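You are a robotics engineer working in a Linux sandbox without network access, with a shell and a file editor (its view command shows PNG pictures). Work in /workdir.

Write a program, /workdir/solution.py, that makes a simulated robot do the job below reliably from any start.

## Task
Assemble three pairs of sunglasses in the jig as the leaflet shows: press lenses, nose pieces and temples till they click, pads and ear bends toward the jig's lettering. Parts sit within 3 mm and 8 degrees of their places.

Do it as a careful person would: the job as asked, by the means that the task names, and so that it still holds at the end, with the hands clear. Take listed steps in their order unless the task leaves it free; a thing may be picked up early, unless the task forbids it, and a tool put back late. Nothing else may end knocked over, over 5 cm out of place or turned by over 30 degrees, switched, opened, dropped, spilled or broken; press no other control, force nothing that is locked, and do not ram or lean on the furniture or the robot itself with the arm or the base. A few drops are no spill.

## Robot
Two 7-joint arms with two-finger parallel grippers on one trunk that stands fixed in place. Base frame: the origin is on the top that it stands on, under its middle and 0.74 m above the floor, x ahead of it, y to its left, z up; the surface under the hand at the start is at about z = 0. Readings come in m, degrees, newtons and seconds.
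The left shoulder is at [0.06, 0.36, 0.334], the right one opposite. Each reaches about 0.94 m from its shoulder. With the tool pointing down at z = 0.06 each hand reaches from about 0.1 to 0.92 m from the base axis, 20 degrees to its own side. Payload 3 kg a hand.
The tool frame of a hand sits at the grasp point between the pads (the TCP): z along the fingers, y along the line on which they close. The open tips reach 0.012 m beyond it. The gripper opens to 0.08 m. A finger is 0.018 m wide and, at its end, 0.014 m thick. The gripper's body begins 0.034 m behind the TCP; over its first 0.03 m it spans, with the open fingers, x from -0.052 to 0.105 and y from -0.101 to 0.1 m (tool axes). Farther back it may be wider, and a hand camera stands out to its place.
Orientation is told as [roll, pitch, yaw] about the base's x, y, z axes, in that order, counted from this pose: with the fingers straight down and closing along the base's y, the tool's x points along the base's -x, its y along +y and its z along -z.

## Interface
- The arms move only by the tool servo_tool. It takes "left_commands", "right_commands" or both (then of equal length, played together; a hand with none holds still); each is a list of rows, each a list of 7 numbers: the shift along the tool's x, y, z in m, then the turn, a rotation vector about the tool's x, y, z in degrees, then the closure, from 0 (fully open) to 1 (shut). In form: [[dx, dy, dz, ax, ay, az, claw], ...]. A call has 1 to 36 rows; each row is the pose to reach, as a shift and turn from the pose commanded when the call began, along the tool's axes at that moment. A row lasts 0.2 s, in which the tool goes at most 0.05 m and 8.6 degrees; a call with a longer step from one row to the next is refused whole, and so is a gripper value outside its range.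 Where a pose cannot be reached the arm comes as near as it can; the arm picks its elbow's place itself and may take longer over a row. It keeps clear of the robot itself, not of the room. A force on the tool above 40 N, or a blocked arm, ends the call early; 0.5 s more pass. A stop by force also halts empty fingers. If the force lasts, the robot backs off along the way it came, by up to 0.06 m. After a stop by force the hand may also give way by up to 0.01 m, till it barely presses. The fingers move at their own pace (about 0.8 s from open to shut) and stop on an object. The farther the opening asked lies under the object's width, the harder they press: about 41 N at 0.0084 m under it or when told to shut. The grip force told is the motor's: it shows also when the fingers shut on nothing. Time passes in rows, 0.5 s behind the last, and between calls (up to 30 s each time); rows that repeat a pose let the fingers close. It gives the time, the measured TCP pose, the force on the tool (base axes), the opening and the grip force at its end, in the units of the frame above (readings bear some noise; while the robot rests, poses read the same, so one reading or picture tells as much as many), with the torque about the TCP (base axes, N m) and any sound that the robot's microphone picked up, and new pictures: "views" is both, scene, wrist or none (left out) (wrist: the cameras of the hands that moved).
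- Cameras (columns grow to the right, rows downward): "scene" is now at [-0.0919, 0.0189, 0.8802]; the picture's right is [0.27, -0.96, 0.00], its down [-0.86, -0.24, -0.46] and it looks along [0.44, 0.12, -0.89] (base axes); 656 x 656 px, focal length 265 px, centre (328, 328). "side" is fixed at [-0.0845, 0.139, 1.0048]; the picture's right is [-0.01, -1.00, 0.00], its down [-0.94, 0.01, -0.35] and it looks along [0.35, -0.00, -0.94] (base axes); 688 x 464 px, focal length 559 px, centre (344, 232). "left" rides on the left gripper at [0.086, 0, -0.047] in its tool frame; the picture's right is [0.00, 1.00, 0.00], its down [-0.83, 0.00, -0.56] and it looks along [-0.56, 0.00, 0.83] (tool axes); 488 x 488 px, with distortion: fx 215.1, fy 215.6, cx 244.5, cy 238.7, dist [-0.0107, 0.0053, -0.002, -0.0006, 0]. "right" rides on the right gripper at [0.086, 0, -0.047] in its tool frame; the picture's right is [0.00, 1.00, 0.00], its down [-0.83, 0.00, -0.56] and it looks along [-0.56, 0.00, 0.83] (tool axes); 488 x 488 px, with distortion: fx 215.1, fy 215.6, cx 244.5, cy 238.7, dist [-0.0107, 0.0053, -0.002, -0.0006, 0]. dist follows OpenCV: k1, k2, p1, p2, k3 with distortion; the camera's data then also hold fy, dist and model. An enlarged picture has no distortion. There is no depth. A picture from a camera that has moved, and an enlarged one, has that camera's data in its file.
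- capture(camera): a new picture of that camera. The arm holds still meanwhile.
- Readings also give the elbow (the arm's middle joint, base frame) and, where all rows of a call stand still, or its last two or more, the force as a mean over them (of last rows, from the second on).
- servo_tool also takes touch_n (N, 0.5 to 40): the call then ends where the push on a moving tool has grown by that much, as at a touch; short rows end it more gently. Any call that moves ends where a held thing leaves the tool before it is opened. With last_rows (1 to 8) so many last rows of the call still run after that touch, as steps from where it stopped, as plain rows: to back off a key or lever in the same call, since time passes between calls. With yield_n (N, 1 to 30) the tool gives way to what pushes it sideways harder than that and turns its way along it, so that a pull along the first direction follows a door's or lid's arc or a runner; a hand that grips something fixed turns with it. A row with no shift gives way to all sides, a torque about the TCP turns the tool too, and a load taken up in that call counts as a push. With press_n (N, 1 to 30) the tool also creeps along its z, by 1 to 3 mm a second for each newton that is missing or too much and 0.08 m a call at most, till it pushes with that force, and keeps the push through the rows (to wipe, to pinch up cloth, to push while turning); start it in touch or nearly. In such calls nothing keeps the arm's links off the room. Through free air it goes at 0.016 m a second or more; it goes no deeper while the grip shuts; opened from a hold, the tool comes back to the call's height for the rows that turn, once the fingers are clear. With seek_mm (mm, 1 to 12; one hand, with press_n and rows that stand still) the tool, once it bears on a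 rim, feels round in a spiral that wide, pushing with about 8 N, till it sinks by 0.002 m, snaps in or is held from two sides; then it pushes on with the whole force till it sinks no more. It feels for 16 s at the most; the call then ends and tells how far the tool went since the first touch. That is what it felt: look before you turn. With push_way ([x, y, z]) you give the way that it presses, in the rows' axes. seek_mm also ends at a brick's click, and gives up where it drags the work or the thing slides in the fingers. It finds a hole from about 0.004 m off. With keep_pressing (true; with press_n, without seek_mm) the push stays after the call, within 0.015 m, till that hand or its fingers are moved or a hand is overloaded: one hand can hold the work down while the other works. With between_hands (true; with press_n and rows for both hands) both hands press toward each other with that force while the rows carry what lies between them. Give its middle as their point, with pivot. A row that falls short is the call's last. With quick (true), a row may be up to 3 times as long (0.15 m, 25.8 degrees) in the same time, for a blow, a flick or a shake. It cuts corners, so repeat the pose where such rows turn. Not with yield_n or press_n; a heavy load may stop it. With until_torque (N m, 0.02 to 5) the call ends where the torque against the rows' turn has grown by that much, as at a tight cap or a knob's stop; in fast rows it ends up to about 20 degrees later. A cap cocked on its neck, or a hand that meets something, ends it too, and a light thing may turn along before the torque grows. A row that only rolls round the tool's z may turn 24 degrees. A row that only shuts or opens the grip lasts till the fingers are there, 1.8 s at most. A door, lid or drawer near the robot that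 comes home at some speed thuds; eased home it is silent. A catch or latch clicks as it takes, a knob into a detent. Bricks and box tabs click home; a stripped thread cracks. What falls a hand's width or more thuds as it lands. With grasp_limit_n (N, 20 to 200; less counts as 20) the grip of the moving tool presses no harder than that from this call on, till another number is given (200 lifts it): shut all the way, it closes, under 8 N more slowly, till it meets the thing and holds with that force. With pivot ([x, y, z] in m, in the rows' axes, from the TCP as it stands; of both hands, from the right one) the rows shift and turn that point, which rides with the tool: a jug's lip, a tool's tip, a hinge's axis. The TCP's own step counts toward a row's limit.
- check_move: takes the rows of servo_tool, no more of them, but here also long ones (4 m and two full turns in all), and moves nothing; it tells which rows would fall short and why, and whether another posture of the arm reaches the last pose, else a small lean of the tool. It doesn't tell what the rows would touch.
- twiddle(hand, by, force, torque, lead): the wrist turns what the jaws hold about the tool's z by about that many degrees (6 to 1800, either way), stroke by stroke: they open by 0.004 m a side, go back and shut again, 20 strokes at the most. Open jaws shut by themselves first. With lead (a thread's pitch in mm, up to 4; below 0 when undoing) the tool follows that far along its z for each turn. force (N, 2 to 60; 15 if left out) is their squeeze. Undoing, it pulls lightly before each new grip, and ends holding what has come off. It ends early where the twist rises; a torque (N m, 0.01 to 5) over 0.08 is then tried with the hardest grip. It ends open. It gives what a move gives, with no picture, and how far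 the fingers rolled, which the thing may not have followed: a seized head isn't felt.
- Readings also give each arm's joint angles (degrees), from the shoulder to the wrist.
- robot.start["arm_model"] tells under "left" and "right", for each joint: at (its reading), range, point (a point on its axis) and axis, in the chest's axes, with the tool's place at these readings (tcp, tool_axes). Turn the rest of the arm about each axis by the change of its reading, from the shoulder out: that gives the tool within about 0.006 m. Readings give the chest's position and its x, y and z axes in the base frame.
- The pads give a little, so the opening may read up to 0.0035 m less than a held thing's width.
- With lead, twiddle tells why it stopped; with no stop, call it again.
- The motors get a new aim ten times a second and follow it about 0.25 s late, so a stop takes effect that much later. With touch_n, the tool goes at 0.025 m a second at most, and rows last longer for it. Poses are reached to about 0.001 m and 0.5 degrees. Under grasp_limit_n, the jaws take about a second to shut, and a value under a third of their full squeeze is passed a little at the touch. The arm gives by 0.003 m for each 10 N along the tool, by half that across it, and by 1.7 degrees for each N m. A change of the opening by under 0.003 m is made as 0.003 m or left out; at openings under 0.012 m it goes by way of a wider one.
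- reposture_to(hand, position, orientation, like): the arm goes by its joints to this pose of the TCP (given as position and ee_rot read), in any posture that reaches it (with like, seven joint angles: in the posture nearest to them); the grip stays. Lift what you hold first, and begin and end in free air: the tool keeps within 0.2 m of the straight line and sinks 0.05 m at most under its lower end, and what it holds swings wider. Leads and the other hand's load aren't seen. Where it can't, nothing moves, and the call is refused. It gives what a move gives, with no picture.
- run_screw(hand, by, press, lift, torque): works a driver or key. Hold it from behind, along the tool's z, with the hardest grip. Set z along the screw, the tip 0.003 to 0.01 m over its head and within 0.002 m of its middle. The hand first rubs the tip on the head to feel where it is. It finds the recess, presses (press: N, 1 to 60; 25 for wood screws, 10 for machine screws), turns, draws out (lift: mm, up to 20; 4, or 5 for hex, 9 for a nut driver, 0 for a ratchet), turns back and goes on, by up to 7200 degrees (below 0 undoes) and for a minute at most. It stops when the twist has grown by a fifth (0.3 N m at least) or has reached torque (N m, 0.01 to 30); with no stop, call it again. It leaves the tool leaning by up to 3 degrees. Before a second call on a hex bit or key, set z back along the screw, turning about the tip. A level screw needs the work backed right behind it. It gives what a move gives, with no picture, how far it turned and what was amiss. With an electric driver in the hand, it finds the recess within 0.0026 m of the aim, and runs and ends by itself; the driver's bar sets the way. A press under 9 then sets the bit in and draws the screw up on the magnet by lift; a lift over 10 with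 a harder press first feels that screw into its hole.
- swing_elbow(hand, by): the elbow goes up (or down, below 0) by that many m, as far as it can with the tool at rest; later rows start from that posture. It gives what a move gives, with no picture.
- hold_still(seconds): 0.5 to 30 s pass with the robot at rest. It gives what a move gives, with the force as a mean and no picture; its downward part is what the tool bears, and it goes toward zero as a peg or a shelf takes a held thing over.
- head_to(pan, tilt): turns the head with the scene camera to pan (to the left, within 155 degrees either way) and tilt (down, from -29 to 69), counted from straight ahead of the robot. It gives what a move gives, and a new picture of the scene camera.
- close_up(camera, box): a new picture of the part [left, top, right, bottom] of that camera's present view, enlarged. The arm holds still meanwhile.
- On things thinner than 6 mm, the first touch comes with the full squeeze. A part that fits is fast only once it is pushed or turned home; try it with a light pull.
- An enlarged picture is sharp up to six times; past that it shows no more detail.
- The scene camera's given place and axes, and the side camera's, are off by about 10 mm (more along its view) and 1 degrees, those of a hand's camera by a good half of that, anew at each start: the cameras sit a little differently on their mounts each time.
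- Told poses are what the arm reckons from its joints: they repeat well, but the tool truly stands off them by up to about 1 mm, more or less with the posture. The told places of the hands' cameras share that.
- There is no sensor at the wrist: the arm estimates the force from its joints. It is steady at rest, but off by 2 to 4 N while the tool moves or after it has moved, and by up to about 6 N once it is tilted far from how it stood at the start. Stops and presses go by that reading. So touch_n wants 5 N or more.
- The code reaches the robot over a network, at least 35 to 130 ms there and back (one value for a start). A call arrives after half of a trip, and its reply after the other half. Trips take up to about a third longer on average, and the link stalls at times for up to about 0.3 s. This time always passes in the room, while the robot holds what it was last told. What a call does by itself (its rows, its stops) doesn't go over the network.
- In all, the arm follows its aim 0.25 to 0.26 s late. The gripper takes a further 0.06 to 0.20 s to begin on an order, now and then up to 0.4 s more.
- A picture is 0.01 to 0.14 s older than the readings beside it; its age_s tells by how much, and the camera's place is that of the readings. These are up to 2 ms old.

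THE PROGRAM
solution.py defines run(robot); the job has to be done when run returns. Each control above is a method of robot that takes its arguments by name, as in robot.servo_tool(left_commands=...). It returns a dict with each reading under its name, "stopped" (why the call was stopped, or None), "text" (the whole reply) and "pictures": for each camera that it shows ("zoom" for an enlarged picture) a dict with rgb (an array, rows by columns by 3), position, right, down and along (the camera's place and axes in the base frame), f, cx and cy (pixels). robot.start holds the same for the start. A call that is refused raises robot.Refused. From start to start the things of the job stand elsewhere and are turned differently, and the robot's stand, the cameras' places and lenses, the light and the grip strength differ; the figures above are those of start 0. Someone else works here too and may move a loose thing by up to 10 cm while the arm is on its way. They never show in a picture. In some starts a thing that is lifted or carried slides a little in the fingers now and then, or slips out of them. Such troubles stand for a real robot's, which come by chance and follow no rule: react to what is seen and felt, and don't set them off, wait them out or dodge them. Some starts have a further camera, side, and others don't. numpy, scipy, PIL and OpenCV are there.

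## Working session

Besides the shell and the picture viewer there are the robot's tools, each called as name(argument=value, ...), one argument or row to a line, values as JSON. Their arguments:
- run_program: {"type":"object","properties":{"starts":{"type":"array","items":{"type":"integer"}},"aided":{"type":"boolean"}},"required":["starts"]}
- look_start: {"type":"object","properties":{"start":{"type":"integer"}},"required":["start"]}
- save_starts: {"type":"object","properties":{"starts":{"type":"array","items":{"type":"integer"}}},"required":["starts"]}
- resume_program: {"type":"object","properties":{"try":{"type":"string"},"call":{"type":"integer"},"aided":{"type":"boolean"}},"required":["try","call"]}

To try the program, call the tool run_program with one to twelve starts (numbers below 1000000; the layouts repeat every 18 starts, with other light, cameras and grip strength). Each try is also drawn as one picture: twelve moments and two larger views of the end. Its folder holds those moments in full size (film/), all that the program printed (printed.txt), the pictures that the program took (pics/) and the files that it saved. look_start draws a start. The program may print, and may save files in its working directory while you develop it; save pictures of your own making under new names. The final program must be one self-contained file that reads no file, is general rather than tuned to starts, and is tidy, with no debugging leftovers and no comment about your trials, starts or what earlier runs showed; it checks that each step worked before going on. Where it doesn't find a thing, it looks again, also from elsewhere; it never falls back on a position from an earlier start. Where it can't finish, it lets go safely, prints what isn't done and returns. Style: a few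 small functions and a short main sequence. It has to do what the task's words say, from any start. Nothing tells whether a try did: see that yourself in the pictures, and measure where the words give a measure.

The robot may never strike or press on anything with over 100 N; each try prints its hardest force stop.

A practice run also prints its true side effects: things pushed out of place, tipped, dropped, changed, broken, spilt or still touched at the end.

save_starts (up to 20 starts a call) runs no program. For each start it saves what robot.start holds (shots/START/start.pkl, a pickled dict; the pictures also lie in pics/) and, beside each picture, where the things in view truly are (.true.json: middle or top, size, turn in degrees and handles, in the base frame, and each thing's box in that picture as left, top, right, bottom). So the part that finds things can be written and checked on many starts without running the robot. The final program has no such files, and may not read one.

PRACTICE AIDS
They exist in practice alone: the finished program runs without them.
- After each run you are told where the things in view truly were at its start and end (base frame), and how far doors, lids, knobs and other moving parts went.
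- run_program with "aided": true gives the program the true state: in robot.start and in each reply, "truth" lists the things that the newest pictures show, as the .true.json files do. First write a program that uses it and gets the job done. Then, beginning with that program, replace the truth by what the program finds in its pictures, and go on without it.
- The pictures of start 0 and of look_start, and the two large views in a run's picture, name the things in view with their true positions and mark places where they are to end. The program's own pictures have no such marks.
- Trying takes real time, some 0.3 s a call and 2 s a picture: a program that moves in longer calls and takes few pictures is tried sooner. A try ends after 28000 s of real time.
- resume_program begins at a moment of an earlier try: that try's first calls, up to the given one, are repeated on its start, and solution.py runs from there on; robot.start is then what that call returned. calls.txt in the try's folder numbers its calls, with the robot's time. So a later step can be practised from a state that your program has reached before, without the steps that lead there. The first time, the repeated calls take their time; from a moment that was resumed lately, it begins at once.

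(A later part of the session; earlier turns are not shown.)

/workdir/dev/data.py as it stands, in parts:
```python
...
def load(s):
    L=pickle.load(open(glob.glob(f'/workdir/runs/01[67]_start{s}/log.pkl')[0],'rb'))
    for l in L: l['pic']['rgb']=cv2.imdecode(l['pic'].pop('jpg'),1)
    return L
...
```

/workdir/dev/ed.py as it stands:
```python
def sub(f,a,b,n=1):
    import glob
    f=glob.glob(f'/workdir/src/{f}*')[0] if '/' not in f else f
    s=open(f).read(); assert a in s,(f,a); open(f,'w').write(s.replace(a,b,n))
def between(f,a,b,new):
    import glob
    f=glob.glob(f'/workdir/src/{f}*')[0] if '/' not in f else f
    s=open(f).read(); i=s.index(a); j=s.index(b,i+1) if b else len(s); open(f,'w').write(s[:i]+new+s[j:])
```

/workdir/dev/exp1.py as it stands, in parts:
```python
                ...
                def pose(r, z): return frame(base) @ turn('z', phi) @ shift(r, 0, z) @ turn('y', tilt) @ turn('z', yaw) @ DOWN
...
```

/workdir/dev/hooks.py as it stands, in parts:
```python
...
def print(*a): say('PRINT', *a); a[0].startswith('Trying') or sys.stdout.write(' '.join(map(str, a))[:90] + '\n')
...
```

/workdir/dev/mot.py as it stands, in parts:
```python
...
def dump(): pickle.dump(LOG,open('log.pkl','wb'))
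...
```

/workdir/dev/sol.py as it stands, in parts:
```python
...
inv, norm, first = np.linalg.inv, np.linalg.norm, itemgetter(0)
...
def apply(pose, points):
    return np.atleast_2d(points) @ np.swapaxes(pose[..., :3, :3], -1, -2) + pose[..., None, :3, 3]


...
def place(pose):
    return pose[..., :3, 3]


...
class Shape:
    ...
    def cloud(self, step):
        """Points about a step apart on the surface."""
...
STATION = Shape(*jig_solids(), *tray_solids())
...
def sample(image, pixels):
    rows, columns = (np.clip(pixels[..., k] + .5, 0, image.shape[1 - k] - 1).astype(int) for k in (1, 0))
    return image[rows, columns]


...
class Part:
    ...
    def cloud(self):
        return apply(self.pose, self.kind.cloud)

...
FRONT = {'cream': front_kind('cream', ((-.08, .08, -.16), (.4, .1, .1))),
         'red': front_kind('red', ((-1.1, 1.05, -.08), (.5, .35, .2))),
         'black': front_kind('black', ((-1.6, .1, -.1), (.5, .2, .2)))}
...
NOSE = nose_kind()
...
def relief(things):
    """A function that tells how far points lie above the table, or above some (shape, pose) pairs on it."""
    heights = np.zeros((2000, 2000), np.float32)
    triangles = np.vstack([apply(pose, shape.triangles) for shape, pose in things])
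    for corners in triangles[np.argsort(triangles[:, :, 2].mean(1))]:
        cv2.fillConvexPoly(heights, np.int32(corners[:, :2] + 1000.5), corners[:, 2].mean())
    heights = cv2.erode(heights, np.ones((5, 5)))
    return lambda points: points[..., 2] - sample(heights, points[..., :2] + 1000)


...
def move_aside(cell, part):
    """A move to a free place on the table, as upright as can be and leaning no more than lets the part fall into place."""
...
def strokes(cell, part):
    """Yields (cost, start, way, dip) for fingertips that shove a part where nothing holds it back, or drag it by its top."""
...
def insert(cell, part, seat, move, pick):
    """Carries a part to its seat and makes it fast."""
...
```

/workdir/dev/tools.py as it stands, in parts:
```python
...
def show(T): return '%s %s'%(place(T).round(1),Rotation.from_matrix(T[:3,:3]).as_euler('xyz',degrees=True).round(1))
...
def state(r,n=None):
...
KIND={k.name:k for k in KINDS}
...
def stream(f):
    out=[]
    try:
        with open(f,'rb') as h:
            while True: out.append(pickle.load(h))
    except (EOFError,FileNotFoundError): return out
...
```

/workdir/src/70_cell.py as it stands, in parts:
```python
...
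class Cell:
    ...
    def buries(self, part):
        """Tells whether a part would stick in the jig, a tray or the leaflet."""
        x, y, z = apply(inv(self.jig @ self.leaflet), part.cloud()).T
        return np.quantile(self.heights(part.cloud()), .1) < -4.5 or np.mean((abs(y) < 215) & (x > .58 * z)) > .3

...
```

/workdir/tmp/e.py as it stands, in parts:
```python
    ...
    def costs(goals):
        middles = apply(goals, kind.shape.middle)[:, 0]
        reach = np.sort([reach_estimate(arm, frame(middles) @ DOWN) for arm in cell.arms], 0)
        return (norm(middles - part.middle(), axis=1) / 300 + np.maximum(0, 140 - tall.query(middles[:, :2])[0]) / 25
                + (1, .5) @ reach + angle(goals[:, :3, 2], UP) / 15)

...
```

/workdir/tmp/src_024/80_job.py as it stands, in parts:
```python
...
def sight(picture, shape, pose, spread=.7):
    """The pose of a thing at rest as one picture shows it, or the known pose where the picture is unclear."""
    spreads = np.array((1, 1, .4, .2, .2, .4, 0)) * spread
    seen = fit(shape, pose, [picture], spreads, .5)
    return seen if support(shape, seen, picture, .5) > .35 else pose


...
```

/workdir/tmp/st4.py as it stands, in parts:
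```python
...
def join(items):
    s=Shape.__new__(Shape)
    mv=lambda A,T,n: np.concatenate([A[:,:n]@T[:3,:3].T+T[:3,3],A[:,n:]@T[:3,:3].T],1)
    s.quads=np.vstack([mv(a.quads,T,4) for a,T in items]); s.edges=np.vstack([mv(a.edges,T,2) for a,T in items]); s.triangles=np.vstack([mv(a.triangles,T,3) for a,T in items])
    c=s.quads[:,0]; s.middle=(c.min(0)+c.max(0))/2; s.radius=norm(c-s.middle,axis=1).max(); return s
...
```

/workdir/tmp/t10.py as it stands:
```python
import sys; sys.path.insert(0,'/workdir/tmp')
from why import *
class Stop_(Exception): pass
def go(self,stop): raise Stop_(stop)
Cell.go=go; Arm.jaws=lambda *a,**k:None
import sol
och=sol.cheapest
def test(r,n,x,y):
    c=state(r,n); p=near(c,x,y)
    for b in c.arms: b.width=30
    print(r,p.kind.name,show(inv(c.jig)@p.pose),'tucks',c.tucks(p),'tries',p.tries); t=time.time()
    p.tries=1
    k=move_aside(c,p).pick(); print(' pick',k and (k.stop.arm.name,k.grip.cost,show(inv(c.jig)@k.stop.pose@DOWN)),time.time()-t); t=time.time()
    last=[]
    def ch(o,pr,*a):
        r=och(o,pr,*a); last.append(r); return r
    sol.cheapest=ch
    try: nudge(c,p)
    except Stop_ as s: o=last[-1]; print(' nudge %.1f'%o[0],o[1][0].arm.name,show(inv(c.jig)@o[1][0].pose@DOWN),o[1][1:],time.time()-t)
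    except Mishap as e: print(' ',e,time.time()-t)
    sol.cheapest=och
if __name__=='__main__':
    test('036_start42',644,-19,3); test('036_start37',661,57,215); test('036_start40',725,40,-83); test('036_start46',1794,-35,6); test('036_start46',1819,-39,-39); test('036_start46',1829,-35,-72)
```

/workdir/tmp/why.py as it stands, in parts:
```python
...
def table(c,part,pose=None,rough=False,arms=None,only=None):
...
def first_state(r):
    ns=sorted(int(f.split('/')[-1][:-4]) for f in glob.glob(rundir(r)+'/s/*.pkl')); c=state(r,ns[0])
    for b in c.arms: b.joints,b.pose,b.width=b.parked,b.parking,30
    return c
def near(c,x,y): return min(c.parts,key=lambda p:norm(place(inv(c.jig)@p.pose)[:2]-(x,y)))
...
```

```bash
cd /workdir && cat tmp/t16.py; cat > tmp/u1.py <<'E'
# gather two-view nose sightings from all logs with their jig-relative poses
import sys; sys.path.insert(0,'/workdir/tmp')
from why import *
out=[]
for d in sorted(glob.glob('/workdir/runs/03[3-8]_*')):
    if not glob.glob(d+'/s/*.pkl'): continue
    n=min(int(f.split('/')[-1][:-4]) for f in glob.glob(d+'/s/*.pkl')); S=pickle.load(open(f'{d}/s/{n}.pkl','rb'))
    for name,ids,f in stream(d+'/sight.pkl'):
        if name=='nose piece' and len(set(ids))>1 and f and f[0][0]>.13:
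            D=pickle.load(open(f'{d}/p/{ids[0]}.pkl','rb')); pose=f[0][1]; mid=apply(pose,NOSE.shape.middle)[0]
            T=[norm(np.array(t['centre'])*1e3-mid) for t in D['truth'] or [] if 'nose' in t['name']]
            out.append(dict(r=d.split('/')[-1],ids=ids,m=f[0][0],rel=inv(S['jig'])@pose,pose=pose,jig=S['jig'],d=min(T,default=99)))
pickle.dump(out,open('tmp/S3.pkl','wb')); print(len(out))
E
python tmp/u1.py
```

```text
import sys; sys.path.insert(0,'/workdir/tmp')
from why import *
out=[]
for d in sorted(glob.glob('runs/03[3-7]_*')):
    r=d.split('/')[1]
    try: c=state(r)
    except Exception: continue
    for name,ids,f in stream(d+'/sight.pkl'):
        if len(ids)>1 and f and f[0][0]>.05:
            k=KIND[name]; T=f[0][1]; pics=[lpic(r,i) for i in ids[:2]]; p=Part(k,T,0)
            key=name.replace(' front',' sunglass').replace(' temple',' click')
            ds=[norm(np.array(t['centre'])*1e3-p.middle()) for t in pics[1].truth or [] if key in t['name']]
            out.append(dict(r=r,ids=ids[:2],name=name,m=f[0][0],rel=inv(c.jig)@T,d=min(ds,default=999),buried=c.buries(p),gap=c.heights(p.cloud()).min(),
               sup=[support(k.shape,T,P,max(k.grain,.35)) for P in pics],tr=[traits(skin_colours(k.shape,T,P),P.grey) for P in pics]))
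pickle.dump(out,open('tmp/S2.pkl','wb')); print(len(out))
775
```

```bash
cd /workdir && cat > tmp/u2.py <<'E'
import sys; sys.path.insert(0,'/workdir/tmp')
from why import *
S=pickle.load(open('tmp/S3.pkl','rb'))
def relief2(things,er):
    heights = np.zeros((2000, 2000), np.float32)
    triangles = np.vstack([apply(pose, shape.triangles) for shape, pose in things])
    for corners in triangles[np.argsort(triangles[:, :, 2].mean(1))]:
        cv2.fillConvexPoly(heights, np.int32(corners[:, :2] + 1000.5), corners[:, 2].mean())
    heights = cv2.erode(heights, np.ones((er, er)))
    return lambda points: points[..., 2] - sample(heights, points[..., :2] + 1000)
H={e:relief2([(STATION,np.eye(4))],e) for e in (1,3,5)}
for s in sorted(S,key=lambda s:-s['m']):
    x,y,z=apply(s['rel'],NOSE.shape.middle)[0]
    if abs(x)<115 and 45<abs(y)<92 and s['m']>.19:
        c=apply(s['rel'],NOSE.cloud)
        print(s['r'],s['ids'][:2],'%.2f'%s['m'],'d%3.0f'%s['d'],np.round([x,y,z]).astype(int),'up%.1f'%s['rel'][2,2],' '.join('%5.1f'%np.quantile(H[e](c),.1) for e in H),' '.join('%4.2f'%np.mean(H[e](c)<-2) for e in H),'min%.1f'%H[5](c).min())
E
python tmp/u2.py
```

```text
038_start74 [72, 73] 0.55 d281 [103 -62  13] up1.0  -0.2  -0.2  -0.2 0.00 0.00 0.00 min-0.4
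036_start45 [40, 41] 0.54 d  1 [-50 -91  13] up1.0   0.3   0.3   0.3 0.00 0.00 0.00 min0.2
036_start45 [42, 43] 0.52 d  1 [-50 -91  13] up1.0   0.1   0.1   0.1 0.00 0.00 0.00 min0.1
033_start45 [58, 59] 0.51 d  1 [-51 -90  13] up1.0   0.2   0.3   0.3 0.00 0.00 0.00 min0.1
036_start45 [63, 64] 0.51 d  1 [-51 -91  13] up1.0   0.1   0.1   0.1 0.00 0.00 0.00 min-0.0
038_start74 [61, 62] 0.51 d  2 [-65 -88  14] up1.0   1.1   1.1   1.1 0.00 0.00 0.00 min0.6
037_start42 [96, 97] 0.49 d  3 [-48 -84  17] up0.0   2.0   2.0   2.0 0.00 0.00 0.00 min1.7
037_start67 [77, 78] 0.49 d  1 [-90 -53  15] up0.9  -0.0   0.1   0.4 0.01 0.00 0.00 min-1.7
036_start42 [115, 116] 0.49 d 85 [ 43 -88  13] up1.0   0.1   0.1   0.1 0.00 0.00 0.00 min-0.0
036_start42 [92, 93] 0.48 d 85 [ 43 -88  13] up1.0   0.1   0.1   0.1 0.00 0.00 0.00 min0.0
038_start74 [39, 40] 0.48 d  1 [-64 -87  13] up1.0   0.1   0.1   0.1 0.00 0.00 0.00 min-0.6
033_start49 [33, 34] 0.48 d  1 [-90 -54  18] up0.9   2.7   2.9   3.1 0.00 0.00 0.00 min1.0
036_start42 [94, 95] 0.48 d 85 [ 44 -88  13] up1.0  -0.2  -0.2  -0.2 0.00 0.00 0.00 min-0.3
033_start38 [35, 36] 0.48 d  1 [-65 -87  13] up1.0   0.5   0.5   0.5 0.00 0.00 0.00 min-0.2
037_start38 [64, 65] 0.47 d280 [104 -61  12] up1.0  -0.6  -0.6  -0.6 0.00 0.00 0.00 min-0.8
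037_start71 [65, 66] 0.47 d119 [ 35 -90  12] up1.0  -0.9  -0.9  -0.9 0.00 0.00 0.00 min-1.0
037_start38 [53, 54] 0.46 d  1 [-65 -88  14] up1.0   0.7   0.8   0.8 0.00 0.00 0.00 min0.2
033_start49 [31, 32] 0.46 d  2 [-90 -54  18] up0.9   3.3   3.4   3.8 0.00 0.00 0.00 min1.6
036_start53 [71, 72] 0.46 d118 [ 35 -91  14] up1.0   0.8   0.8   0.8 0.00 0.00 0.00 min0.8
037_start42 [92, 93] 0.46 d  3 [-48 -85  17] up0.0   1.9   1.9   1.9 0.00 0.00 0.00 min1.6
033_start38 [55, 56] 0.45 d  1 [-65 -88  13] up1.0   0.3   0.3   0.4 0.00 0.00 0.00 min-0.2
033_start38 [69, 70] 0.45 d281 [104 -62  13] up1.0   0.3   0.3   0.3 0.00 0.00 0.00 min0.0
037_start65 [65, 66] 0.45 d  1 [ 39 -79  12] up1.0  -0.2  -0.2  -0.2 0.00 0.00 0.00 min-0.4
033_start49 [90, 91] 0.44 d  2 [-92 -60  18] up1.0   2.9   3.2   3.5 0.00 0.00 0.00 min1.5
038_start78 [129, 130] 0.44 d143 [ 44 -88  12] up1.0  -0.2  -0.2  -0.2 0.00 0.00 0.00 min-0.7
033_start47 [59, 60] 0.43 d  1 [ 39 -79  13] up1.0  -0.3  -0.3  -0.3 0.00 0.00 0.00 min-0.4
033_start38 [58, 59] 0.43 d  1 [-65 -88  14] up1.0   1.2   1.3   1.3 0.00 0.00 0.00 min0.7
036_start46 [334, 335] 0.42 d  1 [-35 -77  15] up0.0   0.8   0.8   0.8 0.00 0.00 0.00 min0.4
037_start42 [72, 73] 0.40 d  1 [-48 -83  14] up-0.0  -0.6  -0.6  -0.6 0.00 0.00 0.00 min-1.0
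038_start81 [37, 38] 0.39 d  2 [-50 -91  15] up1.0   1.9   1.9   1.9 0.00 0.00 0.00 min1.6
037_start42 [84, 85] 0.39 d 91 [ 43 -88  12] up1.0  -0.1  -0.1  -0.1 0.00 0.00 0.00 min-0.7
037_start39 [375, 376] 0.36 d  1 [30 49 15] up-0.0   0.4   0.4   0.4 0.00 0.00 0.00 min-0.1
037_start42 [109, 110] 0.35 d  1 [-48 -84  14] up0.0  -0.9  -0.9  -0.9 0.00 0.00 0.00 min-1.4
037_start42 [115, 116] 0.35 d  1 [-48 -83  14] up-0.0  -0.5  -0.5  -0.5 0.00 0.00 0.00 min-0.9
038_start81 [54, 55] 0.35 d  2 [-50 -90  15] up1.0   2.2   2.2   2.3 0.00 0.00 0.00 min1.5
037_start42 [113, 114] 0.34 d  1 [-48 -83  15] up-0.0  -0.1  -0.1  -0.1 0.01 0.00 0.00 min-0.5
033_start42 [163, 164] 0.33 d 99 [ 43 -91  13] up1.0  -0.2  -0.1  -0.1 0.00 0.00 0.00 min-0.3
036_start42 [90, 91] 0.33 d 84 [ 43 -88  12] up1.0  -0.6  -0.5  -0.5 0.00 0.00 0.00 min-1.1
037_start42 [99, 100] 0.33 d  1 [-32 -63  15] up-0.0   0.1   0.1   0.1 0.00 0.00 0.00 min-0.1
037_start67 [31, 32] 0.32 d  2 [-89 -53  18] up0.9   1.6   2.0   2.4 0.00 0.00 0.00 min-0.6
037_start39 [335, 336] 0.31 d  2 [32 46 16] up0.0   1.3   1.3   1.3 0.00 0.00 0.00 min0.5
038_start59 [67, 68] 0.31 d300 [  8 -69  19] up-0.0  -7.3  -5.3  -2.8 0.29 0.20 0.13 min-9.5
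037_start39 [389, 390] 0.31 d  1 [27 89 15] up-0.0   0.0   0.5   0.5 0.00 0.00 0.00 min-0.7
038_start87 [61, 62] 0.31 d205 [-61 -69  19] up-0.0  -7.3  -6.0  -4.8 0.34 0.27 0.21 min-12.1
037_start39 [333, 334] 0.29 d  1 [36 45 14] up0.0  -1.0  -1.0  -1.0 0.00 0.00 0.00 min-1.5
037_start39 [371, 372] 0.29 d  1 [32 48 15] up-0.0   0.3   0.3   0.3 0.00 0.00 0.00 min-0.1
037_start39 [387, 388] 0.29 d  0 [34 49 15] up-0.0   0.3   0.3   0.3 0.00 0.00 0.00 min-0.6
038_start87 [37, 38] 0.28 d137 [  7 -70  15] up0.0 -11.8  -8.7  -7.7 0.48 0.43 0.33 min-13.0
038_start84 [32, 33] 0.28 d150 [-64 -70  18] up0.0 -10.1  -9.4  -6.6 0.33 0.30 0.24 min-11.8
038_start59 [37, 38] 0.27 d298 [-64 -68  17] up0.0  -8.1  -5.9  -4.4 0.32 0.27 0.20 min-11.6
037_start39 [373, 374] 0.26 d  2 [32 48 15] up-0.0   0.8   0.8   0.8 0.00 0.00 0.00 min0.2
038_start59 [39, 40] 0.25 d301 [  8 -67  18] up-0.1  -6.0  -3.6  -3.0 0.24 0.15 0.13 min-10.6
038_start84 [34, 35] 0.24 d 83 [  8 -70  16] up0.0 -11.8 -10.3  -7.8 0.42 0.37 0.32 min-14.6
036_start42 [379, 380] 0.24 d 88 [-11 -66  19] up0.0  -3.3  -3.0  -2.1 0.17 0.15 0.10 min-4.6
038_start87 [39, 40] 0.24 d205 [-62 -70  22] up0.0  -6.5  -5.0  -0.8 0.28 0.17 0.06 min-8.2
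038_start59 [35, 36] 0.22 d301 [  9 -68  22] up0.0  -2.7  -0.7   2.6 0.11 0.07 0.02 min-2.7
035_start36 [36, 37] 0.22 d230 [ 11 -69  19] up0.0  -8.4  -6.5  -5.7 0.35 0.29 0.23 min-11.5
037_start39 [36, 37] 0.22 d137 [  6 -70  16] up0.1 -11.4  -8.9  -6.4 0.43 0.39 0.34 min-12.1
035_start36 [38, 39] 0.22 d169 [-65 -69  18] up0.1  -8.3  -6.2  -4.1 0.31 0.25 0.18 min-9.9
038_start80 [46, 47] 0.22 d138 [-62 -70  23] up0.0  -2.0  -1.6   1.2 0.10 0.09 0.04 min-4.9
037_start36 [35, 36] 0.21 d230 [ 10 -69  19] up0.0  -8.1  -7.0  -5.7 0.36 0.28 0.24 min-8.5
038_start80 [50, 51] 0.21 d144 [-68 -70  30] up0.0   2.3   5.1   5.7 0.01 0.00 0.00 min-0.5
036_start42 [399, 400] 0.21 d 88 [-11 -63   7] up-0.0 -15.8 -15.8 -15.8 0.73 0.71 0.65 min-18.7
037_start39 [310, 311] 0.21 d  1 [36 45 14] up-0.0  -1.0  -1.0  -1.0 0.00 0.00 0.00 min-1.4
033_start42 [287, 288] 0.20 d127 [-11 -66  19] up-0.0  -3.2  -3.2  -1.3 0.15 0.13 0.09 min-4.4
038_start80 [48, 49] 0.20 d140 [-64 -70  15] up-0.0 -12.4 -12.3  -7.7 0.52 0.49 0.44 min-14.4
036_start44 [39, 40] 0.19 d140 [-64 -69  16] up0.0 -11.1  -8.2  -6.0 0.40 0.33 0.30 min-13.8
037_start71 [187, 188] 0.19 d 70 [-69 -68  37] up0.0  13.8  14.1  14.3 0.00 0.00 0.00 min10.5
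037_start59 [33, 34] 0.19 d300 [  8 -69  18] up0.0  -9.0  -5.8  -4.0 0.29 0.23 0.17 min-10.6
036_start42 [397, 398] 0.19 d 88 [-11 -66  19] up0.1  -3.5  -3.4  -1.8 0.17 0.16 0.10 min-5.3
```

```bash
cd /workdir && cat > tmp/u3.py <<'E'
import sys; sys.path.insert(0,'/workdir/tmp')
from why import *
from u2 import H
out=[]
for d in sorted(glob.glob('/workdir/runs/03[3-8]_*')):
    if not glob.glob(d+'/s/*.pkl'): continue
    n=min(int(f.split('/')[-1][:-4]) for f in glob.glob(d+'/s/*.pkl')); S=pickle.load(open(f'{d}/s/{n}.pkl','rb'))
    for name,ids,f in stream(d+'/sight.pkl'):
        k=KIND[name]
        if len(set(ids))>1 and f and f[0][0]>.7*k.sure:
            D=pickle.load(open(f'{d}/p/{ids[0]}.pkl','rb')); pose=f[0][1]; mid=apply(pose,k.shape.middle)[0]
            key=name.replace(' front',' sunglass').replace(' temple',' click')
            T=min([norm(np.array(t['centre'])*1e3-mid) for t in D['truth'] or [] if key in t['name']],default=99)
            c=apply(inv(S['jig'])@pose,k.cloud)
            out.append((name.split()[-1],T,f[0][0],np.quantile(H[3](c),.1),np.quantile(H[5](c),.1),H[3](c).min(),H[5](c).min(),d[-11:],ids[:2],place(inv(S['jig'])@pose).round()))
for n in ('front','lens','piece','temple'):
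    o=[x for x in out if x[0]==n and x[1]<7]
    print(n,len(o),'q3',np.sort([x[3] for x in o])[:8],'q5',np.sort([x[4] for x in o])[:8],'min3',np.quantile([x[5] for x in o],[.01,.05,.2]),'min5',np.quantile([x[6] for x in o],[.01,.05,.2]))
    for x in sorted([x for x in out if x[0]==n and x[1]>=7 and n!='piece'],key=lambda x:-x[2])[:14]: print('    ',x[7],x[8],'d%.0f m%.2f q%.1f'%x[1:4],x[9])
E
python tmp/u3.py | grep -v "^03"
```

```text
front 525 q3 [-2.72 -2.26 -2.25 -2.2  -2.19 -2.17 -2.11 -2.07] q5 [-2.54 -2.25 -2.18 -2.14 -2.07 -2.   -1.96 -1.93] min3 [-8.32 -6.73 -1.73] min5 [-7.63 -2.91 -1.16]
lens 528 q3 [-3.75 -3.67 -3.6  -3.51 -3.02 -2.76 -2.5  -2.49] q5 [-3.75 -3.67 -3.6  -3.51 -3.02 -2.76 -2.5  -2.43] min3 [-3.86 -2.3  -1.22] min5 [-3.72 -2.28 -1.15]
     033_start36 [190, 191] d99 m0.89 q-0.6 [-165.  -60.    1.]
     033_start42 [181, 182] d99 m0.89 q-0.8 [-166. -181.    1.]
     033_start36 [214, 215] d99 m0.84 q0.3 [-205.  -59.    2.]
     033_start42 [139, 140] d99 m0.82 q-2.2 [ 234. -340.   -1.]
     033_start36 [178, 179] d99 m0.80 q-2.2 [-165.  -59.   -1.]
     037_start38 [129, 130] d99 m0.71 q0.5 [235. 339.   2.]
     033_start36 [202, 203] d99 m0.70 q-2.7 [-165. -140.   -1.]
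     033_start36 [229, 230] d99 m0.69 q-2.6 [-166.  140.   -1.]
     033_start42 [131, 132] d99 m0.67 q1.2 [ -75. -155.   23.]
     033_start36 [197, 198] d99 m0.65 q4.2 [  -1. -245.   22.]
     036_start46 [115, 116] d99 m0.64 q-1.4 [  76. -381.   -0.]
     033_start42 [143, 144] d99 m0.63 q-0.9 [ 198. -398.    0.]
     033_start42 [169, 170] d99 m0.63 q-1.8 [  46. -189.    6.]
     033_start36 [226, 227] d99 m0.63 q-2.7 [-166.  140.   -1.]
piece 428 q3 [-3.92 -3.6  -3.39 -3.16 -3.1  -2.78 -2.47 -2.25] q5 [-3.92 -3.6  -3.39 -3.16 -3.1  -2.78 -2.47 -2.25] min3 [-3.34 -1.5  -0.47] min5 [-3.34 -1.5  -0.44]
temple 61 q3 [-2.86 -2.6  -2.58 -2.39 -2.2  -1.54 -1.24 -1.14] q5 [-2.55 -2.51 -2.39 -2.25 -2.2  -1.48 -1.24 -1.13] min3 [-12.96 -12.68 -12.05] min5 [-12.84 -12.51 -12.02]
     037_start37 [95, 96] d223 m0.50 q0.6 [-118.  114.    2.]
     036_start39 [106, 107] d241 m0.42 q0.1 [-152.   76.    2.]
     036_start37 [93, 94] d218 m0.42 q3.1 [-43. 137.  28.]
     036_start39 [96, 97] d284 m0.40 q3.0 [ 63. 148.  21.]
     033_start37 [299, 300] d205 m0.37 q5.5 [-3. 86. 14.]
     037_start37 [93, 94] d206 m0.37 q0.5 [-75. 115.   3.]
     036_start37 [87, 88] d309 m0.35 q3.3 [-44. 137.  28.]
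     037_start37 [85, 86] d310 m0.35 q-2.2 [ -8. 115.   2.]
     036_start39 [103, 104] d241 m0.33 q3.9 [-153.   76.    4.]
     037_start37 [91, 92] d199 m0.29 q-2.5 [ -8. 116.   2.]
     037_start59 [319, 320] d447 m0.25 q-8.8 [181. -64. -10.]
     036_start39 [90, 91] d190 m0.24 q0.7 [ 65. 146.  19.]
     033_start37 [272, 273] d207 m0.21 q3.6 [-5. 87. 13.]
     036_start37 [198, 199] d190 m0.18 q-23.0 [-108.  100.    4.]
```

```bash
cd /workdir && cat > tmp/u4.py <<'E'
import sys; sys.path.insert(0,'/workdir/tmp')
from t10 import *
c=state('038_start59',294); print(show(c.leaflet),show(c.jig))
p=near(c,285,293)
for b in c.arms: b.width=30
table(c,p,rough=True)
S=list(strokes(c,p)); print(len(S))
for s in sorted(S,key=first)[:60:3]: print('%.1f'%s[0],apply(inv(c.jig),s[1])[0].round(),s[2].round(),s[3])
test('038_start59',294,285,293)
E
python tmp/u4.py; awk '$1+0>=264 && $1+0<=320' runs/038_start59/log.txt | grep -v "pic \|fit " | cut -c1-170 | head -60
```

```text
[160.9 -15.2   0. ] [ 0.  0. -1.] [314.7 -80.6  -0.2] [ 0.   0.  -0.1]
left {'snug': 72}
   best snug ('snug-2.5', 32, 3.2)
right {'snug': 72}
   best snug ('snug-2.5', 32, 3.2)
255
6.2 [373. 271.   1.] [-66.  24.   0.] 0
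6.6 [365. 255.   1.] [-54.  45.   0.] 0
6.9 [368. 259.   6.] [-54.  45.   0.] 0
7.2 [355. 295.  15.] [-45.   0.   0.] 0
7.5 [375. 286.   1.] [-70.   0.   0.] 0
7.7 [352. 283.  15.] [-66.  24.   0.] 0
8.0 [361. 250.  11.] [-34.  29.   0.] 0
8.3 [374. 274.  11.] [-45.   0.   0.] 0
9.3 [319. 237.   1.] [-12.  69.   0.] 0
9.4 [354. 298.  15.] [-42. -15.   0.] 0
9.5 [321. 238.   6.] [-12.  69.   0.] 0
9.7 [356. 292.  15.] [-66. -24.   0.] 0
10.1 [366. 255.   1.] [-22.  39.   0.] 0
10.3 [237. 339.  15.] [ 34. -29.   0.] 0
10.4 [362. 252.   6.] [-22.  39.   0.] 0
10.6 [297. 297.  18.] [-50.  42.   0.] 4
10.8 [375. 280.   6.] [-42. -15.   0.] 0
10.8 [344. 315.   1.] [-22. -39.   0.] 0
10.8 [316. 237.   1.] [12. 69.  0.] 0
11.0 [371. 267.   6.] [-23.   9.   0.] 0
038_start59 red front [285.7 293.9  12.3] [179.8 -12.1  65.8] tucks False tries 0
 pick None 1.146996021270752
 nudge 11.5 left [216.8 352.3  13.2] [ -0.   -0.  -29.9] (array([ 34.47, -28.93,   0.  ]), 0) 2.1614251136779785
 264   512  155   sight red front [76, 77] 0.40 0.40 0.40 0.39 0.39 0.35 0.35 0.34 0.32 0.29 [235.  340.1   0.5][  -0.2    0.6 -135. ] TRUE d[0.2 1.2 0.5] tilt 0
 264   512  155  plan red front left cost 0.0 open 52 pick [234.9 340.   13.8][  -0.2    0.6 -135. ]
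 265   518  155    . repos l  [534.  277.  124.7] [  0   0 -90] F [-2 -1  0] w0.0 q[  5  10   4 141  -2  28 -79]  
 266   520  155    . repos l  [550.2 258.5  99.2] [   0    0 -135] F [-3  1  0] w0.0 q[  10   16    2  137   -2   26 -122]  
 267   521  155    . repos l  [550.3 258.9  53.3] [   0    0 -135] F [-3  0 -1] w0.0 q[  10   23    1  136   -3   20 -121]  
 268   522  155    . servo l  [550.3 259.   53.3] [   0    0 -135] F [-3  0 -1] w52.2   
 270   523  155    . servo l  [551.9 258.9  53.6] [   0    0 -134] F [-2 -1  0] w52.2   
 271   525  155    . servo l {'touch_n': 8} [551.7 258.8  30.6] [   0    0 -134] F [-3  1 -2] w52.2   
 272   529  155    . servo l {'touch_n': 6} [552.1 259.1  12.5] [   0    0 -134] F [-1  0 -1] w52.2   
 273   531  155    . servo l {'grasp_limit_n': 22} [552.1 259.2  12.4] [   0    0 -134] F [-1  0 -1] w27.5   
 274   533  155    . servo l  [551.2 258.6  53.4] [   0    0 -134] F [-2  0 -2] w27.5   
 274   533  155   put [-0.7  0.  32.5][-0. -0. -0.] goal [-0.  0. 13.][ 0.  0. -0.]
 275   535  156    . repos l  [568.4 257.1 260.6] [   1    1 -134] F [-2  0  2] w0.0 q[   7    0    4  131   -1   48 -121] heard: thud | stopped (left hand): the held thi
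 275   535  156 PRINT Trying again: a red front slipped out of the fingers.
 276   537  156    . servo l  [567.9 257.1 275.9] [   0    1 -134] F [-2  0 -1] w0.0   
 277   538  156    . servo l  [568. 257. 281.] [   0    1 -134] F [-1 -1 -1] w0.0   
 278   539  156    . repos l  [534.1 245.7 311.9] [   0   17 -135] F [-2 -2 -4] w0.0 q[  19  -12   -1  138  -21   48 -104]  
 279   539  157   sight red front [79] 0.36 0.36 0.19 0.19 [285.5 293.8  10.9][179.8 -11.5  65.7] TRUE d[ 0.2 -0.  -1.4] tilt 168
 280   542  157    . repos l  [538.1 212.  166.1] [  0  17 180] F [-2  0  0] w0.0 q[  20    5   -4  147  -20   13 -145]  
 282   544  157    . repos l  [537.8 212.3 229.7] [   0   17 -180] F [-3  0 -1] w0.0 q[  20   -5   -2  146  -14   23 -151]  
 283   546  157    . repos l  [568.7 276.5 388.5] [   9   10 -116] F [-1 -1 -1] w0.0 q[  12  -13   -1  128   -9   55 -101]  
 284   548  157    . repos l  [503.3 332.9 557.8] [  7   0 -56] F [-1  0 -2] w0.0 q[  6 -22   0 110  -4  87 -50]  
 285   550  157    . repos l  [349.9 359.8 699.8] [0 0 0] F [ 0  0 -1] w0.0 q[  0 -31   0  92   0 119   0]  
 286   552  158    . repos r  [ 605.9 -121.1  494.9] [-5 -7 -4] F [ 1 -1  0] w28.1 q[23  4  4 91 -8 81 32]  
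 287   555  158    . repos r  [521.4 206.4 160.5] [  0 -15   0] F [-1 -1  0] w28.1 q[ 54  39  -2  90 -16  43  64]  
 288   556  158    . repos r  [521.2 206.3 144.6] [  0 -15   0] F [ 0 -1  1] w28.1 q[ 54  40  -2  90 -16  41  64]  
 289   556  161   sight red front [80, 81] 0.45 0.45 0.45 0.45 0.45 0.44 0.25 0.25 0.24 0.23 [285.7 293.9  11.2][179.8 -12.1  65.8] TRUE d[ 0.4  0.1 -1. ] tilt 168
 289   556  161 SEARCHED missing []
 289   556  161 WORK red front red (0, 0, 13)
 290   561  161    . repos r  [521.2 207.4 145.2] [  0 -15   0] F [0 0 2] w28.1 q[ 54  40  -2  90 -16  42  64]  
 292   564  162    . repos r  [539.8 266.1 144.7] [  0 -15 -45] F [0 0 1] w28.1 q[ 63  64 -16  46  -1  73 101]  
 293   564  165   sight red front [82, 83] 0.44 0.44 0.44 0.44 0.43 0.43 0.24 0.24 0.20 0.20 [285.5 293.8  11.4][179.9 -12.5  65.9] TRUE d[ 0.2  0.1 -0.8] tilt 168
 293   564  175  plan red front None
 293   564  175  ASIDE red front
 293   564  176  plan red front None
 293   564  176  ASIDE NUDGE
 294   583  179    . repos r  [521.8 207.6 146. ] [  0 -15   0] F [1 0 2] w28.1 q[ 54  40  -2  90 -16  42  64]  
 295   584  179    . repos r  [520.7 207.4 160. ] [  0 -15   0] F [1 0 0] w28.1 q[ 54  39  -2  90 -16  43  64]  
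 296   586  179    . repos r  [ 606.5 -119.3  494.3] [-5 -8 -4] F [1 0 1] w28.1 q[33  4 -7 91 -8 81 32]  
 297   588  179    . repos r  [ 350.7 -359.   699.6] [0 0 0] F [ 0 -1  0] w28.1 q[  0 -31   0  92   0 119   0]  
 298   590  179    . repos l  [526.4 332.5 521.2] [ 0  0 15] F [-1 -1  0] w0.0 q[  2 -16   1 108   0  88  18]  
 299   592  179    . repos l  [587.  296.2 300.5] [ 0  0 30] F [-3  1 -1] w0.0 q[  3  -1   4 124   0  56  37]  
 300   594  179    . repos l  [533.8 273.3 100.1] [ 0  0 45] F [-2  1  0] w0.0 q[ 11  14   0 141   1  25  55]  
 301   594  179    . repos l  [533.9 273.2  52.6] [ 0  0 45] F [-1 -1  2] w0.0 q[ 11  22   0 140   1  19  54]  
 302   596  179    . servo l  [533.7 273.2  52.7] [ 0  0 45] F [-3 -1  2] w0.0   
 303   598  179    . servo l {'touch_n': 8} [533.9 273.1  30.7] [ 0  0 45] F [-2 -1  1] w0.0   
 304   601  179    . servo l {'touch_n': 6} [534.2 273.1  13.4] [ 0  0 45] F [-2 -1  1] w0.0   
 305   605  179    . servo l {'touch_n': 10} [567.9 244.3  12.6] [ 0  0 45] F [-2  1 -1] w0.0   
 306   607  179    . servo l  [568.4 244.7  52.3] [ 0  0 45] F [-1  2  0] w0.0   
 306   607  179 WORK red front red (0, 0, 13)
 307   609  179    . repos l  [568.6 244.7 159.9] [ 0  0 45] F [-2 -1 -2] w0.0 q[ 14  11  -1 133   1  36  57]  
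 308   610  179    . repos l  [565.5 236.  199.4] [-10  17  87] F [-2  0  0] w0.0 q[ 12   3   1 140  32  28  73]  
 309   612  179    . repos l  [553.3 265.1 229.7] [  0  34 135] F [-4 -2 -2] w0.0 q[ 11  -4   1 146  66  19  88]  
 310   613  179    . repos l  [553.4 264.3 141.5] [  0  34 135] F [-4 -2  0] w0.0 q[ 12  10   2 141  92  17  60]  
 312   615  180    . repos l  [553.3 264.3 229.7] [  0  34 135] F [-3  0 -1] w0.0 q[ 11  -4   1 146  66  20  88]  
 313   616  180    . repos l  [552.9 264.3 319.8] [  0  34 135] F [-4 -1  0] w0.0 q[  6 -16   3 146  45  29 108]  
 314   618  180    . repos l  [547.4 240.5 463.1] [-20  23  74] F [-3 -2 -1] w0.0 q[  5 -21   1 128  30  59  72]  
 315   620  180    . repos l  [478.  284.1 589.7] [-16   3  32] F [-3 -1  1] w0.0 q[  3 -26   0 110  15  89  36]  
 316   621  180    . repos l  [349.9 359.6 700.1] [0 0 0] F [ 1 -1 -1] w0.0 q[  0 -31   0  92   0 119   0]  
 317   624  181    . repos r  [ 606.9 -118.3  493. ] [-5 -8 -5] F [1 0 1] w28.1 q[24  4  3 91 -8 81 32]  
```

```bash
cd /workdir && cat > tmp/u5.py <<'E'
import sys; sys.path.insert(0,'/workdir/tmp')
from why import *
for L in range(18):
    r=[d.split('/')[-1] for d in sorted(glob.glob('/workdir/runs/03[5-8]_*')) if int(d.split('start')[1])%18==L and glob.glob(d+'/s/*.pkl')][-1]
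    c=first_state(r)
    for p in c.parts:
        if p.kind is FRONT['red']:
            m=move_aside(c,p); k=np.argsort(m.costs[0])[:48]; seen=[]
            for i in k:
                q=tuple(place(inv(c.jig)@m.goals[i])[:2].round(-1).astype(int).tolist())
                if q not in [s[0] for s in seen]: seen.append((q,round(float(m.costs[0,i]),1)))
            print(L,place(c.jig)[:2].round(),seen[:8])
E
python tmp/u5.py; grep -h -A30 "ASIDE [a-z]* [a-z]*$" runs/03[6-8]_start[5-9]?/log.txt | grep "  put" | sed 's/.*goal//' | cut -c1-22 | sort | uniq -c | sort -rn | head -40
```

```text
0 [365.  20.] [((-200, -100), 2.1), ((-200, -140), 2.1), ((-200, 140), 2.5), ((240, 300), 2.6), ((230, 340), 2.7), ((-200, -180), 2.9), ((230, 380), 3.0), ((230, 420), 3.3)]
1 [364.  21.] [((-200, -140), 2.0), ((240, -340), 3.1), ((-240, 100), 3.1), ((-250, 60), 3.3), ((230, 380), 3.3), ((-240, 140), 3.3), ((-210, -180), 3.4), ((-240, -140), 3.5)]
2 [365. -80.] [((-210, 220), 1.8), ((-210, 180), 1.8), ((-210, 140), 1.9), ((-210, 20), 1.9), ((-210, -20), 2.0), ((-210, -60), 2.1), ((-210, 100), 2.1), ((-210, 60), 2.1)]
3 [365. -81.] [((-200, 20), 1.7), ((230, 380), 2.8), ((240, 340), 2.9), ((240, 420), 3.1), ((230, 460), 3.3), ((190, 460), 3.3), ((-250, -20), 3.4), ((-240, 20), 3.4)]
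4 [365.  20.] [((-210, 60), 1.6), ((-210, 20), 1.8), ((-210, -100), 1.8), ((-200, -60), 1.9), ((-210, -20), 2.1), ((240, 380), 3.3), ((190, -340), 3.3), ((-250, 60), 3.4)]
5 [315. -81.] [((240, 340), 2.3), ((240, 380), 2.5), ((240, 420), 2.8), ((190, 460), 3.0), ((240, 460), 3.1), ((240, 300), 3.4), ((-200, 220), 3.5)]
6 [315. 169.] [((230, -380), 2.8), ((230, 380), 3.5), ((-200, -20), 3.6), ((70, -380), 3.8), ((120, -380), 3.8), ((40, -380), 3.8), ((230, 420), 3.8), ((-200, -60), 4.1)]
7 [365.  21.] [((-200, 100), 1.9), ((-200, 60), 1.9), ((-210, 20), 2.1), ((-200, -100), 2.2), ((-200, -60), 2.3), ((-200, -20), 2.4), ((240, 300), 2.5), ((230, 340), 2.7)]
8 [365. -79.] [((-200, -20), 1.7), ((-200, 20), 1.7), ((-200, 180), 2.1), ((-200, 140), 2.1), ((-200, 60), 2.1), ((-200, 100), 2.2), ((-200, 220), 2.2), ((-240, -60), 3.0)]
9 [313. -81.] [((240, 380), 2.4), ((240, 340), 2.6), ((230, 420), 2.6), ((200, 460), 2.9), ((240, 460), 2.9), ((-200, 220), 3.4), ((200, 340), 3.4)]
10 [315. 270.] [((-200, -140), 3.6), ((240, 260), 3.7), ((-160, -380), 3.8), ((-200, -180), 3.9), ((240, 300), 4.0), ((-120, -380), 4.0), ((200, 260), 4.1), ((-200, -380), 4.1)]
11 [365. -30.] [((-210, -20), 1.7), ((-200, -60), 1.7), ((-210, -100), 1.7), ((190, -340), 2.6), ((-250, 180), 3.0), ((-210, -140), 3.1), ((230, 380), 3.1), ((-250, -100), 3.2)]
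12 [365. -80.] [((-200, 20), 1.6), ((-200, 180), 1.9), ((-200, 140), 1.9), ((-200, 60), 2.0), ((-200, 100), 2.0), ((200, -300), 2.3), ((200, -340), 2.5), ((240, -300), 3.2)]
13 [364. 220.] [((-210, -100), 1.7), ((-210, -140), 1.7), ((-210, -300), 2.0), ((-210, -340), 2.1), ((-210, -260), 2.1), ((190, -340), 2.5), ((190, -380), 2.6), ((240, -340), 2.7)]
14 [365.  21.] [((-210, 100), 1.6), ((-210, 60), 1.7), ((-200, 20), 1.9), ((-210, -100), 2.0), ((-210, -60), 2.1), ((-210, -140), 2.1), ((-210, -20), 2.2), ((-200, -180), 2.9)]
15 [364. 120.] [((-210, -180), 2.3), ((-210, -220), 2.4), ((-210, -260), 2.5), ((-210, -140), 2.5), ((-200, -100), 2.5), ((190, -340), 2.7), ((240, -340), 2.8), ((190, -380), 3.2)]
16 [365. -31.] [((-200, 140), 2.0), ((-200, 100), 2.1), ((-200, 180), 2.2), ((-200, -20), 2.3), ((-200, -60), 2.3), ((-200, -100), 2.3), ((-200, 60), 2.3), ((-200, 20), 2.5)]
17 [365. -80.] [((-200, 220), 1.9), ((-200, 180), 1.9), ((-210, 140), 2.0), ((240, 340), 2.2), ((-210, 100), 2.2), ((230, 380), 2.4), ((230, 420), 2.7), ((190, 460), 2.9)]
      2  [72.  33.  15.6][0. 0
      2  [-72.   33.   15.6][ 
      2  [-170.1  140.     4.8
      2  [-165.   145.1    4.8
      2  [-165.   -20.     1.9
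      2  [-161.4   23.6    4.8
      1  [238.6 343.6   4.8][ 
      1  [235. 340.   0.][   0
      1  [231.4 383.6   4.8][ 
      1  [-72.   33.   15.6][0
      1  [-205. -140.    0.][ 
      1  [-205.  -20.    0.][ 
      1  [-205.   20.    0.][ 
      1  [-170.1  -60.     4.8
      1  [-170.   140.8    6.8
      1  [-170.    20.6    6.8
      1  [-169.9  -58.2    6.8
      1  [-169.   -57.6    6.9
      1  [-169.    17.4    7.3
      1  [-168.7   57.5    6.9
      1  [-168.6  143.6    4.8
      1  [-168.6  136.4    4.8
      1  [-168.6   56.4    4.8
      1  [-168.6   16.4    4.8
      1  [-168.4  -23.4    5.5
      1  [-167.1   15.5    6.9
      1  [-165.4  145.2    7.2
      1  [-165.  -254.9    4.8
      1  [-165.   134.9    4.8
      1  [-165.   -65.1    4.8
      1  [-165.   -60.     1.9
      1  [-165.   -14.9    4.8
      1  [-165.    65.1    4.8
      1  [-165.    54.9    4.8
      1  [-163.9   64.3    6.8
      1  [-163.1  135.1    6.8
      1  [-161.9 -135.5    6.4
      1  [-161.4 -336.4    4.8
      1  [-161.4 -176.4    4.8
      1  [-161.4  183.6    4.8
```

```bash
cd /workdir && python - <<'E'
import sys; sys.path.insert(0,'dev')
from ed import *
sub('60',"np.ones((5, 5))","np.ones((3, 3))")
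sub('70',"np.quantile(self.heights(part.cloud()), .1) < -4.5 or np.mean((abs(y) < 215) & (x > .58 * z)) > .3",
 "depth > (2.5 if part.kind is NOSE and part.pose[2, 2] ** 2 < .5 else 4.5) or np.mean((abs(y) < 215) & (x > .58 * z)) > .3")
E
grep -n "def buries" -A5 src/70_cell.py; python - <<'E'
import sys; sys.path.insert(0,'/workdir/tmp')
import io,contextlib
with contextlib.redirect_stdout(io.StringIO()):
    from u2 import *
for s in S:
    q=np.quantile(H[3](apply(s['rel'],NOSE.cloud)),.1)
    if s['d']<7 and q<-1.8: print(s['r'],s['ids'],'%.2f'%s['m'],'d%.1f'%s['d'],place(s['rel']).round(),'up%.1f'%s['rel'][2,2],'%.1f'%q)
E
```

```text
165:    def buries(self, part):
166-        """Tells whether a part would stick in the jig, a tray or the leaflet."""
167-        x, y, z = apply(inv(self.jig @ self.leaflet), part.cloud()).T
168-        return depth > (2.5 if part.kind is NOSE and part.pose[2, 2] ** 2 < .5 else 4.5) or np.mean((abs(y) < 215) & (x > .58 * z)) > .3
169-
170-    def views(self, part):
036_start39 [34, 35] 0.27 d2.5 [-197.  -84.    2.] up1.0 -2.5
036_start42 [193, 194] 0.26 d4.0 [ 214. -365.    3.] up1.0 -3.4
037_start36 [107, 108] 0.39 d3.1 [-45.  37.  12.] up-0.0 -3.6
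037_start39 [33, 34] 0.32 d2.9 [-197.  -84.    2.] up1.0 -3.2
037_start39 [125, 126] 0.27 d1.7 [-197.  -84.    3.] up1.0 -1.8
037_start39 [147, 148] 0.26 d2.3 [-197.  -84.    3.] up1.0 -2.3
037_start39 [351, 352] 0.31 d1.8 [-162.  101.    3.] up-0.0 -1.9
037_start42 [150, 151] 0.27 d3.8 [ 193. -337.    1.] up0.0 -3.9
037_start70 [145, 146] 0.30 d3.7 [ 209. -255.    2.] up1.0 -2.8
037_start73 [23, 24] 0.44 d2.2 [-161. -233.    3.] up1.0 -2.1
038_start79 [21, 22] 0.46 d3.9 [-116. -367.    2.] up1.0 -3.1
```

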